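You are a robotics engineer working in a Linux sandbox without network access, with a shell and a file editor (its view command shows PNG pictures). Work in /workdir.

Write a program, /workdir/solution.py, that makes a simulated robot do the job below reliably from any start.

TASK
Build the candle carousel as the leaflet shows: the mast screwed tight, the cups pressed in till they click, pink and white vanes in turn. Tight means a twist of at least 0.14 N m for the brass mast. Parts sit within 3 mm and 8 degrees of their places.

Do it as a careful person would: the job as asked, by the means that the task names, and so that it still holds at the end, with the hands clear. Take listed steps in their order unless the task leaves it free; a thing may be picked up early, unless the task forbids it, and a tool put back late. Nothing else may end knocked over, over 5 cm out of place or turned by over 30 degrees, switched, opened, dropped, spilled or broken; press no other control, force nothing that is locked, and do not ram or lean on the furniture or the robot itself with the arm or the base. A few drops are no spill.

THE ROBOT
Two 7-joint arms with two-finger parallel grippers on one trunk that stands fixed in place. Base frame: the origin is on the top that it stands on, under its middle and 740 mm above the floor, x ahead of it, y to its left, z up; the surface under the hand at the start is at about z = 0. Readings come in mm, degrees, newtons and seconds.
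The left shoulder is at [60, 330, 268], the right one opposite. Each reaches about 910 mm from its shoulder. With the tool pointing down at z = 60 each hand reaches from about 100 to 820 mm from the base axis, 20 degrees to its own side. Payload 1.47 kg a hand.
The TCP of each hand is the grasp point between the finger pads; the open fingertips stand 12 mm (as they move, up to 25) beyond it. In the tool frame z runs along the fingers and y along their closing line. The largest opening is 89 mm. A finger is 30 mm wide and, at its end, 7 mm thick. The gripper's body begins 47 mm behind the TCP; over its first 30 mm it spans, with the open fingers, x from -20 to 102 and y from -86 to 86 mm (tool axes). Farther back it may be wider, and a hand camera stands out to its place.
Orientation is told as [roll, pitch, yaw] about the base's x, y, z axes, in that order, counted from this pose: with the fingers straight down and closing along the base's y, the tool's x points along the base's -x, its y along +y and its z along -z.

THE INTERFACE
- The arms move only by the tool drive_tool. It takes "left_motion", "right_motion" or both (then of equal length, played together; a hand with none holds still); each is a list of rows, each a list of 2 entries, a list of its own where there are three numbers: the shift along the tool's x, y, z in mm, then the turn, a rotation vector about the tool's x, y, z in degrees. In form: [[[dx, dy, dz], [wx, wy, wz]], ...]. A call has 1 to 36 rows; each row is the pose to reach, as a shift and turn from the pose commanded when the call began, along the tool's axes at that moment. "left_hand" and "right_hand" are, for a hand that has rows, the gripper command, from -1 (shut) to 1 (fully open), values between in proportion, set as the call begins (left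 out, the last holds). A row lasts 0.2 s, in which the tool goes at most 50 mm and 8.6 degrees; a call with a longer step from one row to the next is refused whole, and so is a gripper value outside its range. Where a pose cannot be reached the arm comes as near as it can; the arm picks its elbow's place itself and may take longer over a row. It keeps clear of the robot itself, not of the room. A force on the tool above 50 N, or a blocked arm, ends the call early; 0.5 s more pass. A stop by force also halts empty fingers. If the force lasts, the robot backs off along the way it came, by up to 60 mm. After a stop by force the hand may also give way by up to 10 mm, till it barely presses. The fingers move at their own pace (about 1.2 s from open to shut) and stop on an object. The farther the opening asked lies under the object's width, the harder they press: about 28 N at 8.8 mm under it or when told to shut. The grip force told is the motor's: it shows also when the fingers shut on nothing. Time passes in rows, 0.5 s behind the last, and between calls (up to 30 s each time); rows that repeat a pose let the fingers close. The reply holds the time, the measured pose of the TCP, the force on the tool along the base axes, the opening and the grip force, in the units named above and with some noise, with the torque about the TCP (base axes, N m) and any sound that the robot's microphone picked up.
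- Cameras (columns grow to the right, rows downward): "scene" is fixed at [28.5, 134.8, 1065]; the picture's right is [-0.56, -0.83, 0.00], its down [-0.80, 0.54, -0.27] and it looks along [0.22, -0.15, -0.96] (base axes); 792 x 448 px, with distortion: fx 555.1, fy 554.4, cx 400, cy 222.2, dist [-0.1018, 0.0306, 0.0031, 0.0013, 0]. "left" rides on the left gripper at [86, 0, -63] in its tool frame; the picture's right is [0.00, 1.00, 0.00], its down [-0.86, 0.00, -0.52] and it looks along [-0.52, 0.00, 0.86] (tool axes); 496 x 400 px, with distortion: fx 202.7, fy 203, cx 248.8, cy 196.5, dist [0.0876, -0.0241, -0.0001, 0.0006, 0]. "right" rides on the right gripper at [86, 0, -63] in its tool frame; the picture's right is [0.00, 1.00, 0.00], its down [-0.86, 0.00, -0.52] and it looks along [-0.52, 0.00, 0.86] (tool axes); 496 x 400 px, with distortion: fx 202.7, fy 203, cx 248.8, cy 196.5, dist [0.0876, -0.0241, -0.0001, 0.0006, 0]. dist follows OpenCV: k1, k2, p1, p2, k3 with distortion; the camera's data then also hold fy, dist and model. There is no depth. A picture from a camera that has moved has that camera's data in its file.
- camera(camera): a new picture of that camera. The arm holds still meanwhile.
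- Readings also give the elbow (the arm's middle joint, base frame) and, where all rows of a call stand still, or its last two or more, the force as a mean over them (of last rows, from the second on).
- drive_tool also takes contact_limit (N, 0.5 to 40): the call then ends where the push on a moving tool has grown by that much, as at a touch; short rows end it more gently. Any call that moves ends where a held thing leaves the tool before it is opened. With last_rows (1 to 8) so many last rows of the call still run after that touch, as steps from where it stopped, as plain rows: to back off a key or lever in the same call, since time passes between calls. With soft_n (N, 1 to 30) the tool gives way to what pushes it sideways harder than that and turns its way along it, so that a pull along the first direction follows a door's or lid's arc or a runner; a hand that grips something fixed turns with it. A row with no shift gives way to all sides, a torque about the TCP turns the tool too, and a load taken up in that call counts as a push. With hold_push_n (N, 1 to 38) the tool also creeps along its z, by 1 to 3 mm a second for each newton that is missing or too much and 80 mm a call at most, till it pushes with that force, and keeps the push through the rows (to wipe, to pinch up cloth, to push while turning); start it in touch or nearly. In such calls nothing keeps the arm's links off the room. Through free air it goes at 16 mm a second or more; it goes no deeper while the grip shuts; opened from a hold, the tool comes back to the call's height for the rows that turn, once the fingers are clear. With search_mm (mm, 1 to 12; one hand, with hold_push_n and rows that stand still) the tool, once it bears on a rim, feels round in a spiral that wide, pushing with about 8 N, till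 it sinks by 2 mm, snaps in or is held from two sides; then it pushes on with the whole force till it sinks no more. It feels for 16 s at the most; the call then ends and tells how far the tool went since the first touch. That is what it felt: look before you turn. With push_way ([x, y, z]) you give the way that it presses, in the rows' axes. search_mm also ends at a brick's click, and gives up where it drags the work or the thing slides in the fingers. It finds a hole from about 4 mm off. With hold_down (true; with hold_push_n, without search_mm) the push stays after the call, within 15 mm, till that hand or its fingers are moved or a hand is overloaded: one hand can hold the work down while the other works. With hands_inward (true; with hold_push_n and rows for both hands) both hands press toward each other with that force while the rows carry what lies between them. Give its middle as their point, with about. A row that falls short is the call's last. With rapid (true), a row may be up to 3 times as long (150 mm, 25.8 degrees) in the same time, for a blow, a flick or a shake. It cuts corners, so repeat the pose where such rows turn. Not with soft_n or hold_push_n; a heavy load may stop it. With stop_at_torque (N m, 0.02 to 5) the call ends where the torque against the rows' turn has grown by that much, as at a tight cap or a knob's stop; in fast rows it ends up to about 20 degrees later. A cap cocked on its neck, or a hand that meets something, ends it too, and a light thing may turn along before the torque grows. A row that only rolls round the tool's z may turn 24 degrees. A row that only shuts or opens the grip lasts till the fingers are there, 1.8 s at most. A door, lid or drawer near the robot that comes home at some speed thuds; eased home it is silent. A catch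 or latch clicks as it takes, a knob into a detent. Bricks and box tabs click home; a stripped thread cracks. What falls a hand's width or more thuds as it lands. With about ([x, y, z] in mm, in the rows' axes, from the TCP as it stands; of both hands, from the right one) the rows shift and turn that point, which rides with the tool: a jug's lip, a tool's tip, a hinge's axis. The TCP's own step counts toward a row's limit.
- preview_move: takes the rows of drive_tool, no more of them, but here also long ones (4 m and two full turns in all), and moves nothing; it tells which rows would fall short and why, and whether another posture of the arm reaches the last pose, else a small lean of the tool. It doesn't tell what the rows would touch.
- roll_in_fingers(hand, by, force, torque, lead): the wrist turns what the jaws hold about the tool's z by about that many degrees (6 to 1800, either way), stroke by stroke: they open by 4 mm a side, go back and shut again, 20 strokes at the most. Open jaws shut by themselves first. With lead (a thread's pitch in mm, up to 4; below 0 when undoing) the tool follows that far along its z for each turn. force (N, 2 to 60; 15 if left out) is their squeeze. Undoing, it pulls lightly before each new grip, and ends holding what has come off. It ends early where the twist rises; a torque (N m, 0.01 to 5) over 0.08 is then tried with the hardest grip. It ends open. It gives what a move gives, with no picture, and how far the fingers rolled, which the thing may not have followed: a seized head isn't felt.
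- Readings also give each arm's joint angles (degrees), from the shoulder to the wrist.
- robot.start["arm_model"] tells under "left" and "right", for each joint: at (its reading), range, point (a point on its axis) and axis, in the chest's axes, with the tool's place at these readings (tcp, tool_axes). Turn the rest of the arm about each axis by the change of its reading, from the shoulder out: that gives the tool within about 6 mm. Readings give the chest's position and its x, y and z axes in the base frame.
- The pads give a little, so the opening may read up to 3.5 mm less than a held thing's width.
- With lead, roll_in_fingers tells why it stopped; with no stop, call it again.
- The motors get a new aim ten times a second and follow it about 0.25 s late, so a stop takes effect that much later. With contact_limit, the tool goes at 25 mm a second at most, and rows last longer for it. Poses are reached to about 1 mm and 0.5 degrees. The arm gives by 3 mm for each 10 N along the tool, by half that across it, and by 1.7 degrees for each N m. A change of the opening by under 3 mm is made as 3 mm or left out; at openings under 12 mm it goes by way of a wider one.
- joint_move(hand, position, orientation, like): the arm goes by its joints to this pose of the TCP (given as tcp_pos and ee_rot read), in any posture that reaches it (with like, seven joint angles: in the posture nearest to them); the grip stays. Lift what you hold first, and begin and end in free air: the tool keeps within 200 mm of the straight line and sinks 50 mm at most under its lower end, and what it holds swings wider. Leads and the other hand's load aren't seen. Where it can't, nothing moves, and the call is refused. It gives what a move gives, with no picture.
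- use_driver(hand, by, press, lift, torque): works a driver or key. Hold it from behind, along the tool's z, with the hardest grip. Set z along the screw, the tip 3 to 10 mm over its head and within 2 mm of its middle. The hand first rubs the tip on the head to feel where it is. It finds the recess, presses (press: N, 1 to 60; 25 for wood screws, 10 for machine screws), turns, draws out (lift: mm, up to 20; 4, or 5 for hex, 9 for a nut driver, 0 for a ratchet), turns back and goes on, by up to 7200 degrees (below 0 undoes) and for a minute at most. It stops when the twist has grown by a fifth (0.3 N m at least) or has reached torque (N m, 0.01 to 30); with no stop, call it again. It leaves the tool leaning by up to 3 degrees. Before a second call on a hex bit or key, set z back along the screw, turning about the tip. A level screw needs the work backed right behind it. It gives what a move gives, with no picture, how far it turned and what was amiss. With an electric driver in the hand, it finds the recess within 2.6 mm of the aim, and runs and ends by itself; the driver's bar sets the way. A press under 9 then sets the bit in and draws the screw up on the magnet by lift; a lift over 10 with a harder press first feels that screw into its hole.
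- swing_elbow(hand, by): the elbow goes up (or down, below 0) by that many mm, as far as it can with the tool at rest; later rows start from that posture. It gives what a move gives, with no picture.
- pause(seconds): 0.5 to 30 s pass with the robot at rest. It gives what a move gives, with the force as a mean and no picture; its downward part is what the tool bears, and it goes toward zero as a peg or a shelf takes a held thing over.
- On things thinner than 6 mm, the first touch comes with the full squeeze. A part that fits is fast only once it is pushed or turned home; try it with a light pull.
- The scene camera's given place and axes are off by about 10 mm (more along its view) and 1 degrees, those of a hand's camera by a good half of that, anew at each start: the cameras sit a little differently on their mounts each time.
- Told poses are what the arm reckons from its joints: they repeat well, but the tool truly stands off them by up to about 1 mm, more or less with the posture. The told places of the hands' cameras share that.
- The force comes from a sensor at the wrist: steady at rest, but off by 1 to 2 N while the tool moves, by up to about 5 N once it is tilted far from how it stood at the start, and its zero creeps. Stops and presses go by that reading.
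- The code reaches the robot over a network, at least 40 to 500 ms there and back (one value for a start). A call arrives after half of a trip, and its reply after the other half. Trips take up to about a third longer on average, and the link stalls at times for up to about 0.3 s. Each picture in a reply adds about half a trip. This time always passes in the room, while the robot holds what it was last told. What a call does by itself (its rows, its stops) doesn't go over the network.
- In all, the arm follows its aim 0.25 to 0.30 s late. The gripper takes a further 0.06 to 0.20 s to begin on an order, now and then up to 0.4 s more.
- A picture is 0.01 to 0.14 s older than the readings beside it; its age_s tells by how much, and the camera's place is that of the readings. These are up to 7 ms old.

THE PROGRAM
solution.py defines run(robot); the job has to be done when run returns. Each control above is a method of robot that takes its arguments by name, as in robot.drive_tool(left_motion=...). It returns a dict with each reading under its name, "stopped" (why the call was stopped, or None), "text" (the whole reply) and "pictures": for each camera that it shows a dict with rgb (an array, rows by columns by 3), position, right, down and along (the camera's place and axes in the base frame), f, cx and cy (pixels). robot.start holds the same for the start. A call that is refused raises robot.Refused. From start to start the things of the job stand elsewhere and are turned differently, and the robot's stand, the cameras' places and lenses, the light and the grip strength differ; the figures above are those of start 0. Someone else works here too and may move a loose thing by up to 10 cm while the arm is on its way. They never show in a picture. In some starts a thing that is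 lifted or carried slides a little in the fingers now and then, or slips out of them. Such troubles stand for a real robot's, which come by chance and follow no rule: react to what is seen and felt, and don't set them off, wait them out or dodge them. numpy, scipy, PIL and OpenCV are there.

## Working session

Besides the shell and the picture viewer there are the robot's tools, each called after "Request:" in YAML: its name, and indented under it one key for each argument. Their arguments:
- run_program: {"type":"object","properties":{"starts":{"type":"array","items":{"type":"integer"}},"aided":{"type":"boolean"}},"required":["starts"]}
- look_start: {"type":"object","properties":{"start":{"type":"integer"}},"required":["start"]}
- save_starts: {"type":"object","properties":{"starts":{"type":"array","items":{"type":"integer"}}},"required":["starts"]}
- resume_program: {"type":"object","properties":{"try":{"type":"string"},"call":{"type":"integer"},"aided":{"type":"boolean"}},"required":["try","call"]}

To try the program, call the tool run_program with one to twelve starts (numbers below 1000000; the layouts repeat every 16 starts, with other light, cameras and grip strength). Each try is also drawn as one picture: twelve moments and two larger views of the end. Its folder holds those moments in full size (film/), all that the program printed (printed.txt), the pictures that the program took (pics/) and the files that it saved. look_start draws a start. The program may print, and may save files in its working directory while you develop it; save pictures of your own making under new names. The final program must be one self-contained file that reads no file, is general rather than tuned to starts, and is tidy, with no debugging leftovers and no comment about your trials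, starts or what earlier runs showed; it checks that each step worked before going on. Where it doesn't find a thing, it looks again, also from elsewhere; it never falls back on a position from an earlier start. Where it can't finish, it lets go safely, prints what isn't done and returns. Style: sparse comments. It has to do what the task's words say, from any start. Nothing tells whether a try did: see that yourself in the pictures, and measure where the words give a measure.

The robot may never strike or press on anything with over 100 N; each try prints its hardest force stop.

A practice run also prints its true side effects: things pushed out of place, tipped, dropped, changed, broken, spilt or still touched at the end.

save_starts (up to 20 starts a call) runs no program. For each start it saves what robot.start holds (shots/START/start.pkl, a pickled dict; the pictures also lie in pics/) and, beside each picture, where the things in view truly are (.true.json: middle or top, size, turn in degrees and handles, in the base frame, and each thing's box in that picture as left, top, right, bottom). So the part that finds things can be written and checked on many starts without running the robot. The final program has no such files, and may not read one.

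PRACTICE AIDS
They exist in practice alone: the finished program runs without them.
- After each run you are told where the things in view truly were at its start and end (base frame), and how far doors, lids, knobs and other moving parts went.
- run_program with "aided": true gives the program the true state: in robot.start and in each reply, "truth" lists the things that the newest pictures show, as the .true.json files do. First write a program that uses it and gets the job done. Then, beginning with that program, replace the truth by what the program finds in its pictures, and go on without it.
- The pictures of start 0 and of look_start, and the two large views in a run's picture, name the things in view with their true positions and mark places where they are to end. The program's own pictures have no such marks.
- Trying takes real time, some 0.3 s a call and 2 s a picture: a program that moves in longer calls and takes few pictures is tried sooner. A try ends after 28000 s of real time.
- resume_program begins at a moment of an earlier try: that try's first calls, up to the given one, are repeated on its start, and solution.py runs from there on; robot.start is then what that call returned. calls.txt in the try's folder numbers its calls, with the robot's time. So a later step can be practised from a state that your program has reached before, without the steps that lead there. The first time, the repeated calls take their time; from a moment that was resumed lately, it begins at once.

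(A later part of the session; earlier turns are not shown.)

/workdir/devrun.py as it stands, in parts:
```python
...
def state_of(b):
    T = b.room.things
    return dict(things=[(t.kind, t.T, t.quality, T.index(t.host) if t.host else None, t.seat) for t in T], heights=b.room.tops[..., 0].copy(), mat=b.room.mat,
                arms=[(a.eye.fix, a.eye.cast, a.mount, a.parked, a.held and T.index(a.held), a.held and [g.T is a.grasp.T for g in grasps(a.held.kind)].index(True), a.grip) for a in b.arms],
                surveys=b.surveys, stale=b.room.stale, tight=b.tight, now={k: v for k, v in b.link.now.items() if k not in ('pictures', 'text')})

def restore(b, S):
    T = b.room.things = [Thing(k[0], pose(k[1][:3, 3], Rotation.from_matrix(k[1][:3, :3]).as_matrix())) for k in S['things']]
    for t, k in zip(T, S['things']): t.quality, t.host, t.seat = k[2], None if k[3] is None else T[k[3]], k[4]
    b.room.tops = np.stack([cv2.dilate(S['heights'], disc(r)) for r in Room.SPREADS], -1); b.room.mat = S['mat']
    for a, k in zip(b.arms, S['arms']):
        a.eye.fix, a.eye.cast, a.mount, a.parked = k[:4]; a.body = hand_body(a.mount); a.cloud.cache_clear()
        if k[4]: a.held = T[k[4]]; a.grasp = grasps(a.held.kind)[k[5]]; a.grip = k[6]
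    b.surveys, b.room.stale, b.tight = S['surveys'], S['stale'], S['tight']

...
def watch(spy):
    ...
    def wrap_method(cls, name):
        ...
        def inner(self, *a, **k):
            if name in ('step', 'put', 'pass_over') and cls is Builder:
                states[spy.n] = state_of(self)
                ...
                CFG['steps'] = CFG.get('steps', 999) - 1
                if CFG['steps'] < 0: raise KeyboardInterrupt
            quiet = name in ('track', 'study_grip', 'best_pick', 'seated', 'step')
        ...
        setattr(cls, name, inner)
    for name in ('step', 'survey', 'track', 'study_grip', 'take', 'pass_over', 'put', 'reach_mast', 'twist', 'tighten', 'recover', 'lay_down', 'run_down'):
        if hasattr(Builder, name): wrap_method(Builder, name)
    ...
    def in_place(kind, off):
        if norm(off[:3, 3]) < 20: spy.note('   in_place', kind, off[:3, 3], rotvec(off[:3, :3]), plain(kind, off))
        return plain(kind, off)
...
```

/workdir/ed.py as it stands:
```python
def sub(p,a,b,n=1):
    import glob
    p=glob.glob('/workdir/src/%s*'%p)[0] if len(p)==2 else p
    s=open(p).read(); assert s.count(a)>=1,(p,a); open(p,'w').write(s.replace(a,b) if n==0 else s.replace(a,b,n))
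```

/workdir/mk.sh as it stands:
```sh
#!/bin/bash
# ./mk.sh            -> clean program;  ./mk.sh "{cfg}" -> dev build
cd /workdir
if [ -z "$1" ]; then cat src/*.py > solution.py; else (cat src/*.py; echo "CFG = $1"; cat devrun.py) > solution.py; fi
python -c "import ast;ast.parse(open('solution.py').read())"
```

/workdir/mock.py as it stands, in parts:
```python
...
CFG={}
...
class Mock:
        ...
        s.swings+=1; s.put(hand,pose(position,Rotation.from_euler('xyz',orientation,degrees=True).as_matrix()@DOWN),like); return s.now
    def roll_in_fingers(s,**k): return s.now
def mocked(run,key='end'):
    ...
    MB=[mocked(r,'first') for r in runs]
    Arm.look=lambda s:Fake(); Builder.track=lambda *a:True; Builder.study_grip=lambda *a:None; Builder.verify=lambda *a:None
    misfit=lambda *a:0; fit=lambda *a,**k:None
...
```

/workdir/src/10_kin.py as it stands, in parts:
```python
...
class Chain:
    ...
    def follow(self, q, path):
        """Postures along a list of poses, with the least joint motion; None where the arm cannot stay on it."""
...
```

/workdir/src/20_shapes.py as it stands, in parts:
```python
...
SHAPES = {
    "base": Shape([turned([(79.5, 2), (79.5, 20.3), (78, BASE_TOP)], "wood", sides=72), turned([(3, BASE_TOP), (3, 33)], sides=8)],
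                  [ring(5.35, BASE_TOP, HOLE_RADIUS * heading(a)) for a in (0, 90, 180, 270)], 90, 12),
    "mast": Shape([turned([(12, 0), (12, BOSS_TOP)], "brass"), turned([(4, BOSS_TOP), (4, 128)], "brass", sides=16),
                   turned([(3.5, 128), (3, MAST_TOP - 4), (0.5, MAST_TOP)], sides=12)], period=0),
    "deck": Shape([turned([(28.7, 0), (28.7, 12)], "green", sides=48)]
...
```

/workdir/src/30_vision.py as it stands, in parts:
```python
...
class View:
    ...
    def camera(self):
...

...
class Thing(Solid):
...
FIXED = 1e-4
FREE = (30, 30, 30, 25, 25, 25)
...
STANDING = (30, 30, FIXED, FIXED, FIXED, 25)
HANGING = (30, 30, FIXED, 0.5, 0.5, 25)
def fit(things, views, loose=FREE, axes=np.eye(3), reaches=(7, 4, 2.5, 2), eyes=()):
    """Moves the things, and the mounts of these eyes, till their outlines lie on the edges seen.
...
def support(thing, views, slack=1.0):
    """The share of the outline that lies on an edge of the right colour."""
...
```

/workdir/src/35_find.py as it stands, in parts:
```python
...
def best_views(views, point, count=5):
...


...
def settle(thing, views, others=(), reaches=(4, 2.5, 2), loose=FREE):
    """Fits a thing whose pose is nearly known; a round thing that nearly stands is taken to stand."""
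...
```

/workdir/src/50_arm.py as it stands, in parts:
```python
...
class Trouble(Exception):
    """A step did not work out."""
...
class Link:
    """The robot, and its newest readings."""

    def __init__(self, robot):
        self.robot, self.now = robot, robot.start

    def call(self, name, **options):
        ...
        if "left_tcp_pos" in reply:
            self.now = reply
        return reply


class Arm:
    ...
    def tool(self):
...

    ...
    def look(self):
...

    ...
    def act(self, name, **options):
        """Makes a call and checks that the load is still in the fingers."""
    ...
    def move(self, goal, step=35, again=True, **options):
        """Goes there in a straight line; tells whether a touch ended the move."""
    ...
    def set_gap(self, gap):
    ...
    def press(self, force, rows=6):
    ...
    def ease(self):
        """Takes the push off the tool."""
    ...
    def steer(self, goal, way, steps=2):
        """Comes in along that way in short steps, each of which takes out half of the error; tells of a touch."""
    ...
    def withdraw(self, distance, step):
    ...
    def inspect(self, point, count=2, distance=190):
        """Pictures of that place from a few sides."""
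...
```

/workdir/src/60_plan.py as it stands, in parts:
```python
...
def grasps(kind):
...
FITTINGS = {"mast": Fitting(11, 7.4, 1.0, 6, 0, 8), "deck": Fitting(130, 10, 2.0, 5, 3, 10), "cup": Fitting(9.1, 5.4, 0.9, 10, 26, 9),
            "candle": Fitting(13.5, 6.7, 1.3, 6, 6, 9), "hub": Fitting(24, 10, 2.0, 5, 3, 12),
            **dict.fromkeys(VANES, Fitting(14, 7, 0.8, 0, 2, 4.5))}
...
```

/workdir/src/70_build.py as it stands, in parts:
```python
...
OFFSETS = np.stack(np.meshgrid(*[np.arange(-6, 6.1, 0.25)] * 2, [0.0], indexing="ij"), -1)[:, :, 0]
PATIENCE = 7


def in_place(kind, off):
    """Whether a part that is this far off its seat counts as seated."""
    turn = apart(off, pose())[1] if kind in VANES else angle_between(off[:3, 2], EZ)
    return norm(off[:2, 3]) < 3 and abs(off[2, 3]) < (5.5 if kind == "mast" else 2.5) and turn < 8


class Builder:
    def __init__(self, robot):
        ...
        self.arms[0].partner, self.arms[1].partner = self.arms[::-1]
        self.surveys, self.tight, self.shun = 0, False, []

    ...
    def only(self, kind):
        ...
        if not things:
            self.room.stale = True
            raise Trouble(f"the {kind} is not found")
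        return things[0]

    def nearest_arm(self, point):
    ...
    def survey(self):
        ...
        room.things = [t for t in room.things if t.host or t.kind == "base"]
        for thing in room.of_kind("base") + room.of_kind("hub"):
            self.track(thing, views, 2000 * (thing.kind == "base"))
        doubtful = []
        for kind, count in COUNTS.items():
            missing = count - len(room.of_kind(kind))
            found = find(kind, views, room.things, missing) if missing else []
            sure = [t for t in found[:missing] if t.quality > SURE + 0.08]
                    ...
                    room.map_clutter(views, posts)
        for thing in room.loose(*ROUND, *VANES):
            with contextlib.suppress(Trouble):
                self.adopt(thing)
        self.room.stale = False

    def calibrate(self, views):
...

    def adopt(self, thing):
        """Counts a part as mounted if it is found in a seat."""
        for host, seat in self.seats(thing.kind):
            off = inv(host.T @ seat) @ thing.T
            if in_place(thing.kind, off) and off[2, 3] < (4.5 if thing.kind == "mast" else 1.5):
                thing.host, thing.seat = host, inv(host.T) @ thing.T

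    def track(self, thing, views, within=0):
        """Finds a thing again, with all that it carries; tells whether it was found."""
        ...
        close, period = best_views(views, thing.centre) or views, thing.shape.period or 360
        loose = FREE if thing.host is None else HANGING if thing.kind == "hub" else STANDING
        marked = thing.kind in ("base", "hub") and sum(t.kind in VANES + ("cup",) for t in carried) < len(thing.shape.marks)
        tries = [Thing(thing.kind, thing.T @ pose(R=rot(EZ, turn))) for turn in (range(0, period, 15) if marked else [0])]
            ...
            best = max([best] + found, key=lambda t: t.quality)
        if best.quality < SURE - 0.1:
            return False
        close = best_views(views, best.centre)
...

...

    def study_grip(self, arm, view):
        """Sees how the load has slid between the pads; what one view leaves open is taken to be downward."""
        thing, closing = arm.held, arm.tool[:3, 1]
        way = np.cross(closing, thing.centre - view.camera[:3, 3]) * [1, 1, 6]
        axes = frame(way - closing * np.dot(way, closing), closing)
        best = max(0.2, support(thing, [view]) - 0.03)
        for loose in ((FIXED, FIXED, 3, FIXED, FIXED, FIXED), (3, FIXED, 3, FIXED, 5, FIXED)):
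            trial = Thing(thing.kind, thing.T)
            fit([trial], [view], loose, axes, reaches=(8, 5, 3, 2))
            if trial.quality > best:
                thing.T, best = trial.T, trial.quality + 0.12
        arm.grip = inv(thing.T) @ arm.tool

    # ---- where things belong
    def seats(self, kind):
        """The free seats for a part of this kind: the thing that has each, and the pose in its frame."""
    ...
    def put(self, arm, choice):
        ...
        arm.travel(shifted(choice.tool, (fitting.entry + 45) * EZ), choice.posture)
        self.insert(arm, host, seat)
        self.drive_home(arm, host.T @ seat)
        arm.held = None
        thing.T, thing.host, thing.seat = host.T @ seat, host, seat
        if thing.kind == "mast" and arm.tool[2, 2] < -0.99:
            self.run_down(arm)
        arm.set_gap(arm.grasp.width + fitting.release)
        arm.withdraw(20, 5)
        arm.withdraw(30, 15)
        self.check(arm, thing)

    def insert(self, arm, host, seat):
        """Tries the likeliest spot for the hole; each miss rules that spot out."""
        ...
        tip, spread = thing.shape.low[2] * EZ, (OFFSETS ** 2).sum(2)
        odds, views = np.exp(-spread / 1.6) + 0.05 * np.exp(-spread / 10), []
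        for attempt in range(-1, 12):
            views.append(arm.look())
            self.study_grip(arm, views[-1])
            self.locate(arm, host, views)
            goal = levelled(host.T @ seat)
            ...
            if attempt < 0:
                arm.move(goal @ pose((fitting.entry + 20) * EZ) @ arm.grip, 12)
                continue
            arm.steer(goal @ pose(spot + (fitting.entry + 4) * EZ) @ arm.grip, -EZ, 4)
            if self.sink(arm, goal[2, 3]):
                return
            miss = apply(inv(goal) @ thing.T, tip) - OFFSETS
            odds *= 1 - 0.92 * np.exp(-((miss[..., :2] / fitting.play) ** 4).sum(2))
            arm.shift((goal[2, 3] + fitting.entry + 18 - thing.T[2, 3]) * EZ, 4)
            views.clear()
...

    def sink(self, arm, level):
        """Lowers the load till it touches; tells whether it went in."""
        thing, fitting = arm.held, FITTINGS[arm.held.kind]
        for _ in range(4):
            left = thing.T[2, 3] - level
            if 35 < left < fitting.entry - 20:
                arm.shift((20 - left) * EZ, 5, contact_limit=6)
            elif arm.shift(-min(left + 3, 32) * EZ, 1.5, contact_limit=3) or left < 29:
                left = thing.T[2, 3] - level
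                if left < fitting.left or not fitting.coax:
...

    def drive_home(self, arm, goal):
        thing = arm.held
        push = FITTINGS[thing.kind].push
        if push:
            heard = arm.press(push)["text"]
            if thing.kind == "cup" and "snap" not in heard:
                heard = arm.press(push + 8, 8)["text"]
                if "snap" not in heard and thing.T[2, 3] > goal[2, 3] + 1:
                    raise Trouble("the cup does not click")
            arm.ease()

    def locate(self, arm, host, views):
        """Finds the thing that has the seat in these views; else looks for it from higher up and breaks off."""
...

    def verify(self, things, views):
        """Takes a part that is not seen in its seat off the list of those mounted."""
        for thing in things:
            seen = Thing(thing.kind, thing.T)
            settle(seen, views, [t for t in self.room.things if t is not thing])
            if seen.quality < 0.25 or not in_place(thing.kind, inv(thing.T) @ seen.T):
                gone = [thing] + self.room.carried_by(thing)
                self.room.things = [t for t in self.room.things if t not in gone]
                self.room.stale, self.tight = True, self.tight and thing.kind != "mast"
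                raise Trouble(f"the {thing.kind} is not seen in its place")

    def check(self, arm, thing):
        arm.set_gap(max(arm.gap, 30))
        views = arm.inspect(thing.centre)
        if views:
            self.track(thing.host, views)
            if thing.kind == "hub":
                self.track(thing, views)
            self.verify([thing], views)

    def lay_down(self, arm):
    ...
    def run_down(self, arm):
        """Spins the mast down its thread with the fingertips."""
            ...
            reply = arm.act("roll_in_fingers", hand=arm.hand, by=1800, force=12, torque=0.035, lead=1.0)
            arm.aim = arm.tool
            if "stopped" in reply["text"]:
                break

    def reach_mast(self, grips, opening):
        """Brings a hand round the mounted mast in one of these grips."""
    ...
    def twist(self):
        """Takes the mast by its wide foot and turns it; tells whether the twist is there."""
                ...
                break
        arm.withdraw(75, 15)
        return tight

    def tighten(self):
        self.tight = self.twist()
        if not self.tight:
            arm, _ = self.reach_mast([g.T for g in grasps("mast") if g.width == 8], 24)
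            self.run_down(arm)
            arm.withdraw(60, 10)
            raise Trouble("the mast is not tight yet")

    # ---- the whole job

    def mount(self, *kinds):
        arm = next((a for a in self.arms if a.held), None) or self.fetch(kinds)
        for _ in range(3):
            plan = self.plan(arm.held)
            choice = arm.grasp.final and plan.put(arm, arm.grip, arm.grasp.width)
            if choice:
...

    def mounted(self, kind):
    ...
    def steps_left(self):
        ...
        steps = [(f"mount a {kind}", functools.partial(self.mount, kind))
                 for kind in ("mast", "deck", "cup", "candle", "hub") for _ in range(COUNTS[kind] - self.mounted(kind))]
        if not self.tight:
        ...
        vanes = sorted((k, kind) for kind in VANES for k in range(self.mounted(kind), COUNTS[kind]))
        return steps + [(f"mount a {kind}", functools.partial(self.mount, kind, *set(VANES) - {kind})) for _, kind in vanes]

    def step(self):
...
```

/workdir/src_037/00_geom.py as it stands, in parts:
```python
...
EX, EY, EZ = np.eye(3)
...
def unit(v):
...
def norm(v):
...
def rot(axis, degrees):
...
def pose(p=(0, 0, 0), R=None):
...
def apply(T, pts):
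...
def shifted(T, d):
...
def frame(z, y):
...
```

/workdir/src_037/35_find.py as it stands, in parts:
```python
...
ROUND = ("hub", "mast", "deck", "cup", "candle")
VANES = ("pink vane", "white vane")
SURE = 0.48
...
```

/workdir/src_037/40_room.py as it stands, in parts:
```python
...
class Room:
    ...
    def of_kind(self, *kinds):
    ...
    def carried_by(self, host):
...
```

View /workdir/v/a.png

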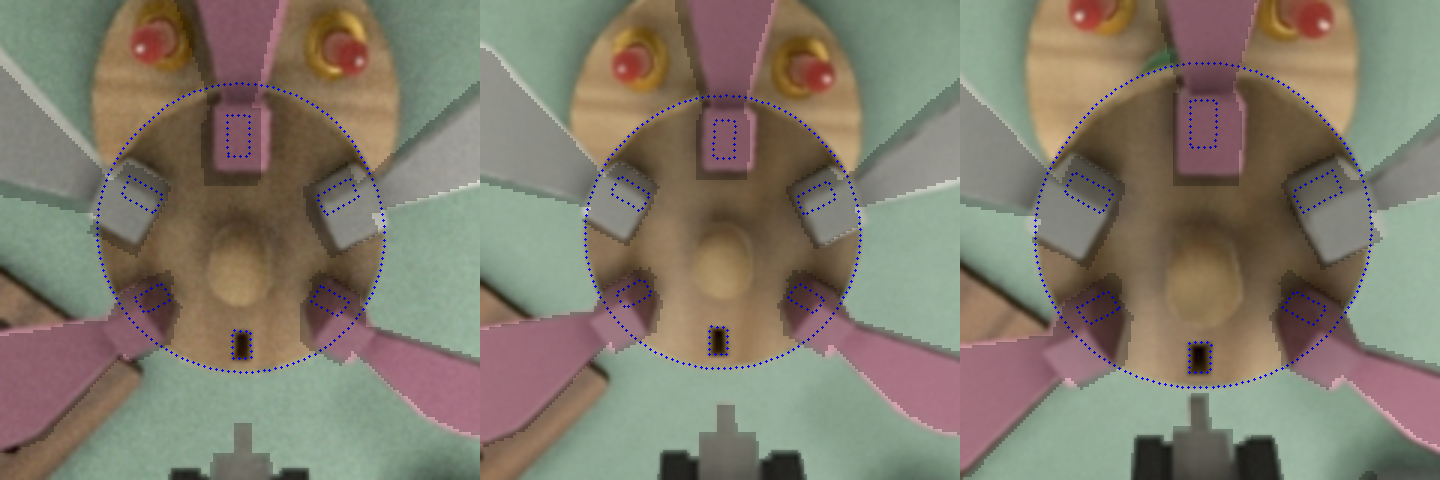

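```bash
cd /workdir && python - <<'E'
from ed import sub
sub('70','''PATIENCE = 7
''','''PATIENCE = 7
ORDER = ("mast", "deck", "cup", "candle", "hub")
THREAD = 1150  # the mast turns by more than this on its way down
''')
sub('70','''    return norm(off[:2, 3]) < 3 and abs(off[2, 3]) < (5.5 if kind == "mast" else 2.5) and turn < 8''',
'''    return norm(off[:2, 3]) < 3 and abs(off[2, 3]) < {"mast": 6, "candle": 4.5}.get(kind, 3) and turn < 9''')
sub('70','''        self.surveys, self.tight, self.shun = 0, False, []''','''        self.surveys, self.rolled, self.tight, self.shun = 0, 0, False, []''')
sub('70','''            self.track(thing, views, 2000 * (thing.kind == "base"))
        doubtful = []
''','''            self.track(thing, views, 2000 * (thing.kind == "base"))
        if self.surveys and room.of_kind("base"):
            self.adopt(views)
        doubtful = []
''')
sub('70','''        for thing in room.loose(*ROUND, *VANES):
            with contextlib.suppress(Trouble):
                self.adopt(thing)
        self.room.stale = False
''','''        room.stale = False
''')
sub('70','''    def adopt(self, thing):
        """Counts a part as mounted if it is found in a seat."""
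        for host, seat in self.seats(thing.kind):
            off = inv(host.T @ seat) @ thing.T
            if in_place(thing.kind, off) and off[2, 3] < (4.5 if thing.kind == "mast" else 1.5):
                thing.host, thing.seat = host, inv(host.T) @ thing.T
''','''    def adopt(self, views):
        """Counts a part as mounted if it is seen in a seat that was taken to be free; only its click tells of a cup."""
        for kind in ("mast", "deck", "candle", "hub") + VANES:
            for host, seat in self.seats(kind) if kind in ORDER or self.mounted("hub") else ():
                tries = [Thing(kind, host.T @ seat @ pose(R=rot(EZ, turn))) for turn in range(0, SHAPES[kind].period % 360 or 1, 15)]
                thing = max(tries, key=lambda t: self.sighting(t, views))
                if self.sighting(thing, views) > SURE - 0.08:
                    thing.host, thing.seat = host, inv(host.T) @ thing.T
                    self.room.things.append(thing)

    def refit(self, thing, views):
        seen = Thing(thing.kind, thing.T)
        settle(seen, best_views(views, thing.centre), [t for t in self.room.things if t is not thing])
        return seen

    def sighting(self, thing, views):
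        """How well a part is seen where it is taken to sit; 0 if it is seen off that place."""
        seen = self.refit(thing, views)
        return seen.quality * in_place(thing.kind, inv(thing.T) @ seen.T)
''')
sub('70','''        loose = FREE if thing.host is None else HANGING if thing.kind == "hub" else STANDING
''','''        loose = FREE if thing.host is None else HANGING if thing.kind == "hub" else STANDING
''')
sub('70','''        if best.quality < SURE - 0.1:
            return False''','''        if best.quality < SURE - (0.2 if thing.kind == "hub" and carried else 0.1):
            return False''')
sub('70','''    def study_grip(self, arm, view):
        """Sees how the load has slid between the pads; what one view leaves open is taken to be downward."""
        thing, closing = arm.held, arm.tool[:3, 1]
        way = np.cross(closing, thing.centre - view.camera[:3, 3]) * [1, 1, 6]
        axes = frame(way - closing * np.dot(way, closing), closing)
        best = max(0.2, support(thing, [view]) - 0.03)
        for loose in ((FIXED, FIXED, 3, FIXED, FIXED, FIXED), (3, FIXED, 3, FIXED, 5, FIXED)):
            trial = Thing(thing.kind, thing.T)
            fit([trial], [view], loose, axes, reaches=(8, 5, 3, 2))
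            if trial.quality > best:
                thing.T, best = trial.T, trial.quality + 0.12
        arm.grip = inv(thing.T) @ arm.tool
''','''    def study_grip(self, arm, view, felt=False):
        """Sees how far the load has slid down between the pads, or sideways if its height has been felt."""
        thing, closing = arm.held, arm.tool[:3, 1]
        down = unit(closing * closing[2] - EZ + 0.01 * arm.tool[:3, 2])
        axes = frame(np.cross(down, closing) if felt else down, closing)
        slide, swivel = (FIXED, FIXED, 4, FIXED, FIXED, FIXED), (3, FIXED, 3, FIXED, 5, FIXED)
        best = max(0.2, support(thing, [view]) - 0.03)
        for starts, loose in (([0], slide), ([-6, 6, 12, 18, 24, 30], slide), ([0] * (thing.kind not in ("cup", "candle")), swivel)):
            trials = [Thing(thing.kind, shifted(thing.T, start * axes[:, 2])) for start in starts]
            for trial in trials:
                fit([trial], [view], loose, axes, reaches=(7, 4, 2.5, 2))
            for trial in sorted(trials, key=lambda t: t.quality)[-1:]:
                if trial.quality > best:
                    thing.T, best = trial.T, trial.quality
            best = max(0.35, support(thing, [view]) + 0.12)
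        arm.grip = inv(thing.T) @ arm.tool
''')
sub('70','''        self.drive_home(arm, host.T @ seat)
        arm.held = None
        thing.T, thing.host, thing.seat = host.T @ seat, host, seat
        if thing.kind == "mast" and arm.tool[2, 2] < -0.99:
            self.run_down(arm)
        arm.set_gap(arm.grasp.width + fitting.release)
        arm.withdraw(20, 5)
        arm.withdraw(30, 15)
        self.check(arm, thing)
''','''        self.drive_home(arm)
        arm.held = None
        thing.T, thing.host, thing.seat = host.T @ seat, host, seat
        arm.set_gap(arm.grasp.width + fitting.release)
        if thing.kind == "mast" and arm.grasp.width == 8:
            arm.steer(shifted(thing.T @ arm.grasp.T, 4 * EZ), np.zeros(3))
            self.run_down(arm)
        arm.withdraw(20, 5)
        arm.withdraw(30, 15)
        if thing.kind != "cup":
            self.check(arm, thing)
''')
sub('70','''        odds, views = np.exp(-spread / 1.6) + 0.05 * np.exp(-spread / 10), []
        for attempt in range(-1, 12):
            views.append(arm.look())
            self.study_grip(arm, views[-1])
''','''        prior = np.exp(-spread / 1.6) + 0.05 * np.exp(-spread / 10)
        odds, views, felt = prior, [], False
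        for attempt in range(-1, 12):
            views.append(arm.look())
            self.study_grip(arm, views[-1], felt)
''')
sub('70','''                arm.move(goal @ pose((fitting.entry + 20) * EZ) @ arm.grip, 12)
                continue
            arm.steer(goal @ pose(spot + (fitting.entry + 4) * EZ) @ arm.grip, -EZ, 4)
            if self.sink(arm, goal[2, 3]):
                return
            miss = apply(inv(goal) @ thing.T, tip) - OFFSETS
            odds *= 1 - 0.92 * np.exp(-((miss[..., :2] / fitting.play) ** 4).sum(2))
''','''                arm.move(goal @ pose((fitting.entry + 20) * EZ) @ arm.grip, 12, contact_limit=5)
                continue
            touched = arm.steer(goal @ pose(spot + (fitting.entry + 4) * EZ) @ arm.grip, -EZ, 4)
            if not touched and self.sink(arm, goal[2, 3]):
                return
            miss = apply(inv(goal) @ thing.T, tip) - OFFSETS
            odds = odds * (1 - 0.92 * np.exp(-((miss[..., :2] / fitting.play) ** 4).sum(2)))
            early = thing.T[2, 3] - goal[2, 3] - fitting.entry
            felt = early > 3
            if felt:
                thing.T, odds = shifted(thing.T, -early * EZ), prior
                arm.grip = inv(thing.T) @ arm.tool
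''')
sub('70','''    def drive_home(self, arm, goal):
        thing = arm.held
        push = FITTINGS[thing.kind].push
        if push:
            heard = arm.press(push)["text"]
            if thing.kind == "cup" and "snap" not in heard:
                heard = arm.press(push + 8, 8)["text"]
                if "snap" not in heard and thing.T[2, 3] > goal[2, 3] + 1:
                    raise Trouble("the cup does not click")
            arm.ease()
''','''    def drive_home(self, arm):
        kind = arm.held.kind
        push = FITTINGS[kind].push
        if push:
            arm.press(push)
            if kind == "cup" and not self.link.clicked:
                arm.press(push + 9, 8)
            arm.ease()
            if kind == "cup" and not self.link.clicked:
                raise Trouble("the cup does not click")
''')
sub('70','''        self.insert(arm, host, seat)
''','''        self.link.clicked = False
        self.insert(arm, host, seat)
''')
sub('50','''        self.robot, self.now = robot, robot.start
''','''        self.robot, self.now, self.clicked = robot, robot.start, False
''')
sub('50','''            self.now = reply
''','''            self.now = reply
        self.clicked |= "snap" in reply.get("text", "")
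''')
sub('50','''"""The robot, and its newest readings."""''','''"""The robot, its newest readings, and whether a click has been heard."""''')
sub('70','''    def verify(self, things, views):
        """Takes a part that is not seen in its seat off the list of those mounted."""
        for thing in things:
            seen = Thing(thing.kind, thing.T)
            settle(seen, views, [t for t in self.room.things if t is not thing])
            if seen.quality < 0.25 or not in_place(thing.kind, inv(thing.T) @ seen.T):
                gone = [thing] + self.room.carried_by(thing)
                self.room.things = [t for t in self.room.things if t not in gone]
                self.room.stale, self.tight = True, self.tight and thing.kind != "mast"
                raise Trouble(f"the {thing.kind} is not seen in its place")

    def check(self, arm, thing):
        arm.set_gap(max(arm.gap, 30))
        views = arm.inspect(thing.centre)
        if views:
            self.track(thing.host, views)
            if thing.kind == "hub":
                self.track(thing, views)
            self.verify([thing], views)
''','''    def disown(self, thing):
        """Takes a part off the list of those mounted."""
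        for part in [thing] + self.room.carried_by(thing):
            part.host = None
        self.room.stale = True
        raise Trouble(f"the {thing.kind} is not seen in its place")

    def check(self, arm, thing):
        """Looks whether a part is in its seat, in doubt from more sides; gives the views."""
        arm.set_gap(max(arm.gap, 30))
        for count, distance, within in ((2, 190, 0), (4, 240, 170)):
            views = arm.inspect(thing.centre, count, distance)
            for host in self.room.of_kind("base")[:bool(within or thing.kind not in VANES)] + self.room.of_kind("hub"):
                if views and (host.host or host.kind == "base"):
                    self.track(host, views, within * (host.kind == "base"))
            if views and self.sighting(thing, views) > 0.25:
                return views
        self.disown(thing)

    def review(self):
        """A last look at all the parts that only rest in their seats."""
        base = self.only("base")
        arm = self.nearest_arm(base.centre)
        views = arm.inspect(base.centre + 100 * EZ, 3, 260)
        if views and self.track(base, views, 170) and self.track(self.only("hub"), views):
            for thing in self.room.of_kind("candle", *VANES):
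                if self.sighting(thing, views) < 0.25:
                    self.check(arm, thing)
        self.reviewed = True
''')
sub('70','''        self.surveys, self.rolled, self.tight, self.shun = 0, 0, False, []''','''        self.surveys, self.rolled, self.shun = 0, 0, []
        self.tight = self.reviewed = False''')
sub('70','''        for _ in range(4):
            reply = arm.act("roll_in_fingers", hand=arm.hand, by=1800, force=12, torque=0.035, lead=1.0)
            arm.aim = arm.tool
            if "stopped" in reply["text"]:
                break
''','''        for _ in range(7):
            reply = arm.act("roll_in_fingers", hand=arm.hand, by=1800, force=12, torque=0.035, lead=1.0)
            arm.aim, rolled = arm.tool, abs(reply["fingers rolled"])
            self.rolled += rolled
            if reply["stopped"] and (self.rolled > THREAD or rolled < 20):
                break
''')
sub('70','''            arm.aim = arm.tool
            arm.set_gap(40)
''','''            arm.ease()
            arm.set_gap(40)
''')
sub('70','''        arm.withdraw(75, 15)
        return tight

    def tighten(self):
        self.tight = self.twist()
        if not self.tight:
            arm, _ = self.reach_mast([g.T for g in grasps("mast") if g.width == 8], 24)
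            self.run_down(arm)
            arm.withdraw(60, 10)
            raise Trouble("the mast is not tight yet")
''','''        arm.withdraw(75, 15)
        return arm, tight

    def tighten(self):
        mast = self.only("mast")
        if self.rolled < THREAD:
            arm, _ = self.reach_mast([g.T for g in grasps("mast") if g.width == 8], 24)
            self.run_down(arm)
            arm.withdraw(60, 10)
        arm, tight = self.twist()
        self.rolled = 0
        if not tight:
            raise Trouble("the mast is not tight yet")
        if self.refit(mast, self.check(arm, mast)).T[2, 3] > mast.T[2, 3] + 2.4:
            raise Trouble("the mast is not down on the base")
        self.tight = True
''')
sub('70','''plan.put(arm, arm.grip, arm.grasp.width)''','''plan.put(arm, arm.grip, arm.grasp.width, -2.5)''')
sub('70','''                 for kind in ("mast", "deck", "cup", "candle", "hub") for _ in''','''                 for kind in ORDER for _ in''')
sub('70','''        return steps + [(f"mount a {kind}", functools.partial(self.mount, kind, *set(VANES) - {kind})) for _, kind in vanes]
''','''        steps += [(f"mount a {kind}", functools.partial(self.mount, kind, *set(VANES) - {kind})) for _, kind in vanes]
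        return steps + [("look the carousel over", self.review)] * (not self.reviewed)
''')
sub('70','''        self.room.stale = True
        raise Trouble(f"the {thing.kind} is not seen in its place")''','''        self.room.stale = True
        raise Trouble(f"the {thing.kind} is not seen in its place")''')
E
grep -n "def track" -A8 src/70_build.py | head -12; grep -h "sound\|snap\|click" runs/037_start7/trace.txt | sed -E 's/.*g [0-9.]+ //' | sort | uniq -c
```

```text
102:    def track(self, thing, views, within=0):
103-        """Finds a thing again, with all that it carries; tells whether it was found."""
104-        others, carried = [t for t in self.room.things if t is not thing], self.room.carried_by(thing)
105-        close, period = best_views(views, thing.centre) or views, thing.shape.period or 360
106-        loose = FREE if thing.host is None else HANGING if thing.kind == "hub" else STANDING
107-        marked = thing.kind in ("base", "hub") and sum(t.kind in VANES + ("cup",) for t in carried) < len(thing.shape.marks)
108-        tries = [Thing(thing.kind, thing.T @ pose(R=rot(EZ, turn))) for turn in (range(0, period, 15) if marked else [0])]
109-        for trial in tries:
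110-            settle(trial, close, others, (9, 5, 3, 2), loose)
      4 heard: snap
```

```bash
cd /workdir && python - <<'E'
from ed import sub
sub('70','''            for host in self.room.of_kind("base")[:bool(within or thing.kind not in VANES)] + self.room.of_kind("hub"):
                if views and (host.host or host.kind == "base"):
                    self.track(host, views, within * (host.kind == "base"))
            if views and self.sighting(thing, views) > 0.25:
                return views
        self.disown(thing)
''','''            self.follow(views, within)
            if self.sighting(thing, views) > 0.25:
                return views
        for part in [thing] + self.room.carried_by(thing):
            part.host = None
        self.room.stale = True
        raise Trouble(f"the {thing.kind} is not seen in its place")
''')
sub('70','''    def disown(self, thing):
        """Takes a part off the list of those mounted."""
        for part in [thing] + self.room.carried_by(thing):
            part.host = None
        self.room.stale = True
        raise Trouble(f"the {thing.kind} is not seen in its place")

''','')
sub('70','''        if views and self.track(base, views, 170) and self.track(self.only("hub"), views):
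            for thing in self.room.of_kind("candle", *VANES):
                if self.sighting(thing, views) < 0.25:
                    self.check(arm, thing)
''','''        self.follow(views, 170)
        for thing in self.room.of_kind("candle", *VANES):
            if self.sighting(thing, views) < 0.25:
                self.check(arm, thing)
''')
sub('70','''    def study_grip(self''','''    def follow(self, views, within):
        """Finds the base again, and the hub that turns freely on it."""
        for thing in self.room.of_kind("base") + [t for t in self.room.of_kind("hub") if t.host]:
            if views:
                self.track(thing, views, within * (thing.host is None))

    def study_grip(self''')
sub('70','''        for thing in room.of_kind("base") + room.of_kind("hub"):
            self.track(thing, views, 2000 * (thing.kind == "base"))
''','''        self.follow(views, 2000)
''')
sub('70','''        base = self.only("base")
        views = arm.inspect(base.centre, 3, 380)
        if views and self.track(base, views, 170) and host is not base:
            self.track(host, views)
''','''        self.follow(arm.inspect(self.only("base").centre, 3, 380), 170)
''')
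sub('devrun.py',"surveys=b.surveys,","surveys=b.surveys, rolled=b.rolled,")
sub('devrun.py',"S['stale'], S['tight']","S['stale'], S['tight']; b.rolled = S.get('rolled', 0)")
sub('devrun.py',"'lay_down', 'run_down')","'lay_down', 'run_down', 'review')")
sub('devrun.py',"        if norm(off[:3, 3]) < 20: spy","        if norm(off[:3, 3]) < 6: spy")
E
cat > e1.py <<'E'
b.tight=False
b.tighten()
print('rolled', b.rolled, b.tight)
E
./mk.sh "{'try':'037_start2','call':401,'exp':'e1.py'}"
```

```text
(no output)
```

Request:
resume_program:
  try: "037_start2"
  call: 401
  aided: true

```text
start 2: the program ran to its end; ended at 1045 s after 34 calls; force stops 0; side effects: none; picture: runs/038_start2/film.png
truly, at the start (base frame, mm): carousel base middle [383.0, 442.0, 17.0], turned -9.0 degrees; toadstool deck middle [445.0, 754.0, 28.0], turned -87.0 degrees; red chime candle middle [342.0, 770.0, 39.0], turned -87.0 degrees; red chime candle middle [345.0, 730.0, 39.0], turned -87.0 degrees; red chime candle middle [347.0, 690.0, 39.0], turned -87.0 degrees; red chime candle middle [349.0, 651.0, 39.0], turned -87.0 degrees; rotor hub middle [195.0, 199.0, 34.0], turned 134.0 degrees; pink vane middle [199.0, 338.0, 8.0], turned -134.0 degrees; white vane middle [183.0, 534.0, 12.0], turned 162.0 degrees; pink vane middle [558.0, 118.0, 9.0], turned -123.0 degrees; white vane middle [407.0, 38.0, 15.0], turned -160.0 degrees; pink vane middle [520.0, 335.0, 8.0], turned 100.0 degrees; white vane middle [532.0, 83.0, 21.0], turned -55.0 degrees; brass mast middle [456.0, 666.0, 92.0], turned -87.0 degrees; brass candle cup middle [88.0, 635.0, 13.0], turned -96.0 degrees; brass candle cup middle [124.0, 479.0, 13.0], turned 172.0 degrees
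truly, at the end (base frame, mm): carousel base middle [384.0, 441.0, 17.0], turned -13.0 degrees; toadstool deck middle [445.0, 754.0, 28.0], turned -87.0 degrees; red chime candle middle [342.0, 770.0, 39.0], turned -87.0 degrees; red chime candle middle [345.0, 730.0, 39.0], turned -87.0 degrees; red chime candle middle [347.0, 690.0, 39.0], turned -87.0 degrees; red chime candle middle [349.0, 651.0, 39.0], turned -87.0 degrees; rotor hub middle [195.0, 199.0, 34.0], turned 134.0 degrees; pink vane middle [199.0, 338.0, 8.0], turned -134.0 degrees; white vane middle [183.0, 534.0, 12.0], turned 162.0 degrees; pink vane middle [558.0, 118.0, 9.0], turned -123.0 degrees; white vane middle [380.0, 8.0, 15.0], turned 164.0 degrees; pink vane middle [520.0, 335.0, 8.0], turned 100.0 degrees; white vane middle [532.0, 83.0, 21.0], turned -55.0 degrees; brass mast middle [384.0, 441.0, 102.0], turned -140.0 degrees; brass candle cup middle [88.0, 635.0, 13.0], turned -96.0 degrees; brass candle cup middle [124.0, 479.0, 13.0], turned 172.0 degrees
rolled 0 True
calls 435 pics 4 cpu 4 left 17
```

```bash
cd /workdir && ./tr.sh 038_start2 a 0 999 170 | grep "roll\|hold_pu\|in_place\|TROUB" | cut -c1-170
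```

```text
# 410 L roll_ 0 by=1800 force=12 torque=0.04 lead=1.0 t853 [383.9 441. 144.2] [0 0 -168] F [-0.1 0.3 0.3] g 14.1 fingers rolled: 70.0 strokes: 3 stopped: the twist at the
# 411 L roll_ 0 by=1800 force=12 torque=0.04 lead=1.0 t866 [383.9 441. 144.] [0 0 171] F [-0.4 0.3 0.3] g 14.1 fingers rolled: 22.0 strokes: 2 stopped: the twist at the w
# 412 L roll_ 0 by=1800 force=12 torque=0.04 lead=1.0 t926 [383.7 441.6 142.] [0 0 -176] F [-0.4 0.4 0.4] g 14.1 fingers rolled: 408.0 strokes: 8
# 413 L roll_ 0 by=1800 force=12 torque=0.04 lead=1.0 t1000 [382.6 441.8 139.1] [0 0 166] F [-0.2 0.2 0.5] g 14.1 fingers rolled: 775.0 strokes: 9 stopped: the twist at t
# 427 L 6 hold_pu=10 t1024 [384.9 449.9 55.8] [0 -39 -99] F [-3.1 -1. 9.4] g 24.0
# 428 L 30 hold_pu=10 stop_at=0.22 t1033 [388.7 448.2 55.3] [0 -39 -125] F [-1.1 0.7 0.7] g 23.7 stopped in row 28 : the torque grew by the amount
435: in_place mast [0.2 -0.3 1.2] [0. -0. 0.] True
```

```bash
cd /workdir && python - <<'E'
from ed import sub
sub('70','force=12, torque=0.035','force=16, torque=0.05')
sub('devrun.py',"CFG['steps'] < 0: raise","CFG['steps'] < 0 or spy.n > CFG.get('cap', 1900): raise")
E
./mk.sh "{}"; timeout 500 python mock.py 037_start7 2>&1 | tail -3 | cut -c1-600
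```

```text
    arm.aim, rolled = arm.tool, abs(reply["fingers rolled"])
                                    ~~~~~^^^^^^^^^^^^^^^^^^
KeyError: 'fingers rolled'
```

```bash
cd /workdir && python - <<'E'
from ed import sub
sub('mock.py',"def roll_in_fingers(s,**k): return s.now","def roll_in_fingers(s,**k): return {**s.now,'fingers rolled':1400,'stopped':'rose'}\n    def swing_elbow(s,**k): print('MOCK elbow'); return s.now")
sub('mock.py',"Builder.verify=lambda *a:None","Builder.sighting=lambda *a:1; Builder.refit=lambda s,t,v:t")
sub('mock.py',"Builder.study_grip=lambda *a:None","Builder.study_grip=lambda *a:None; Builder.follow=lambda *a:None")
E
timeout 550 python -m cProfile -o prof.out mock.py 037_start7 2>&1 | tail -3 | cut -c1-600; python -c "
import pstats; pstats.Stats('prof.out').sort_stats('cumtime').print_stats(28)" | cut -c1-130 | tail -30
```

```text
037_start7 158s sw130 mas:L8/t0/c1 dec:L57.4/t41/c3 cup:L19.4/t0/c4 cup:L19.4/t25/c8 cup:L19.4/t0/c4 cup:L19.4/t0/c4 can:R13/t0/c0 can:R13/t0/c0 can:L13/t0/c0 can:R13/t0/c0 hub:R16/t25/c7 pin:R2/t47/c11>12(hub) whi:R2/t48/c16>12(hub) pin:L12/t2/c12>12(hub) whi:R2/t32/c12>12(hub) pin:R12/t2/c14>12(hub) whi:L12/t2/c27>2>12(hub)
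    407/1    0.008    0.000  159.120  159.120 {built-in method builtins.exec}
        1    0.028    0.028  159.120  159.120 mock.py:1(<module>)
       17    0.001    0.000  153.962    9.057 /workdir/src/70_build.py:470(mount)
       17    0.002    0.000  120.749    7.103 /workdir/src/70_build.py:180(fetch)
       34    0.012    0.000   91.227    2.683 /workdir/src/60_plan.py:159(best_pick)
    46317    0.448    0.000   76.375    0.002 /workdir/src/50_arm.py:115(slack)
    63264    5.113    0.000   74.354    0.001 /workdir/src/40_room.py:46(clearance)
    68922   11.871    0.000   63.796    0.001 /workdir/src/40_room.py:9(clearance)
    23332   10.542    0.000   63.223    0.003 /workdir/src/10_kin.py:37(refine)
      100    0.241    0.002   56.270    0.563 /workdir/src/60_plan.py:108(picks)
    11069    0.067    0.000   54.695    0.005 /workdir/src/50_arm.py:126(least_slack)
     1381    0.142    0.000   44.964    0.033 /workdir/src/10_kin.py:85(follow)
      130    0.017    0.000   39.166    0.301 /workdir/src/50_arm.py:264(travel)
      755    0.018    0.000   36.956    0.049 /workdir/src/50_arm.py:233(trace)
  5391524   34.325    0.000   34.325    0.000 {method 'reduce' of 'numpy.ufunc' objects}
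   168604   24.389    0.000   29.658    0.000 /workdir/src/10_kin.py:19(forward)
       32    0.038    0.001   29.503    0.922 /workdir/src/50_arm.py:342(inspect)
      301    0.023    0.000   28.286    0.094 /workdir/src/50_arm.py:249(way_out)
      221    0.004    0.000   24.718    0.112 /workdir/src/50_arm.py:261(can_leave)
384401/365528    0.282    0.000   19.909    0.000 {built-in method builtins.all}
   134714    0.244    0.000   19.469    0.000 /workdir/src/20_shapes.py:74(distance)
      360    0.047    0.000   19.153    0.053 /workdir/src/50_arm.py:143(reachable)
      630    0.039    0.000   18.990    0.030 /workdir/src/50_arm.py:134(passable)
    10072    0.030    0.000   18.851    0.002 /workdir/src/50_arm.py:136(spare)
   141266    6.564    0.000   17.020    0.000 /workdir/src/20_shapes.py:56(distance)
     9864    0.019    0.000   16.939    0.002 /workdir/src/50_arm.py:141(<genexpr>)
      380    0.090    0.000   16.910    0.044 /workdir/src/10_kin.py:64(postures)
       17    0.000    0.000   15.531    0.914 mock.py:51(pu)
```

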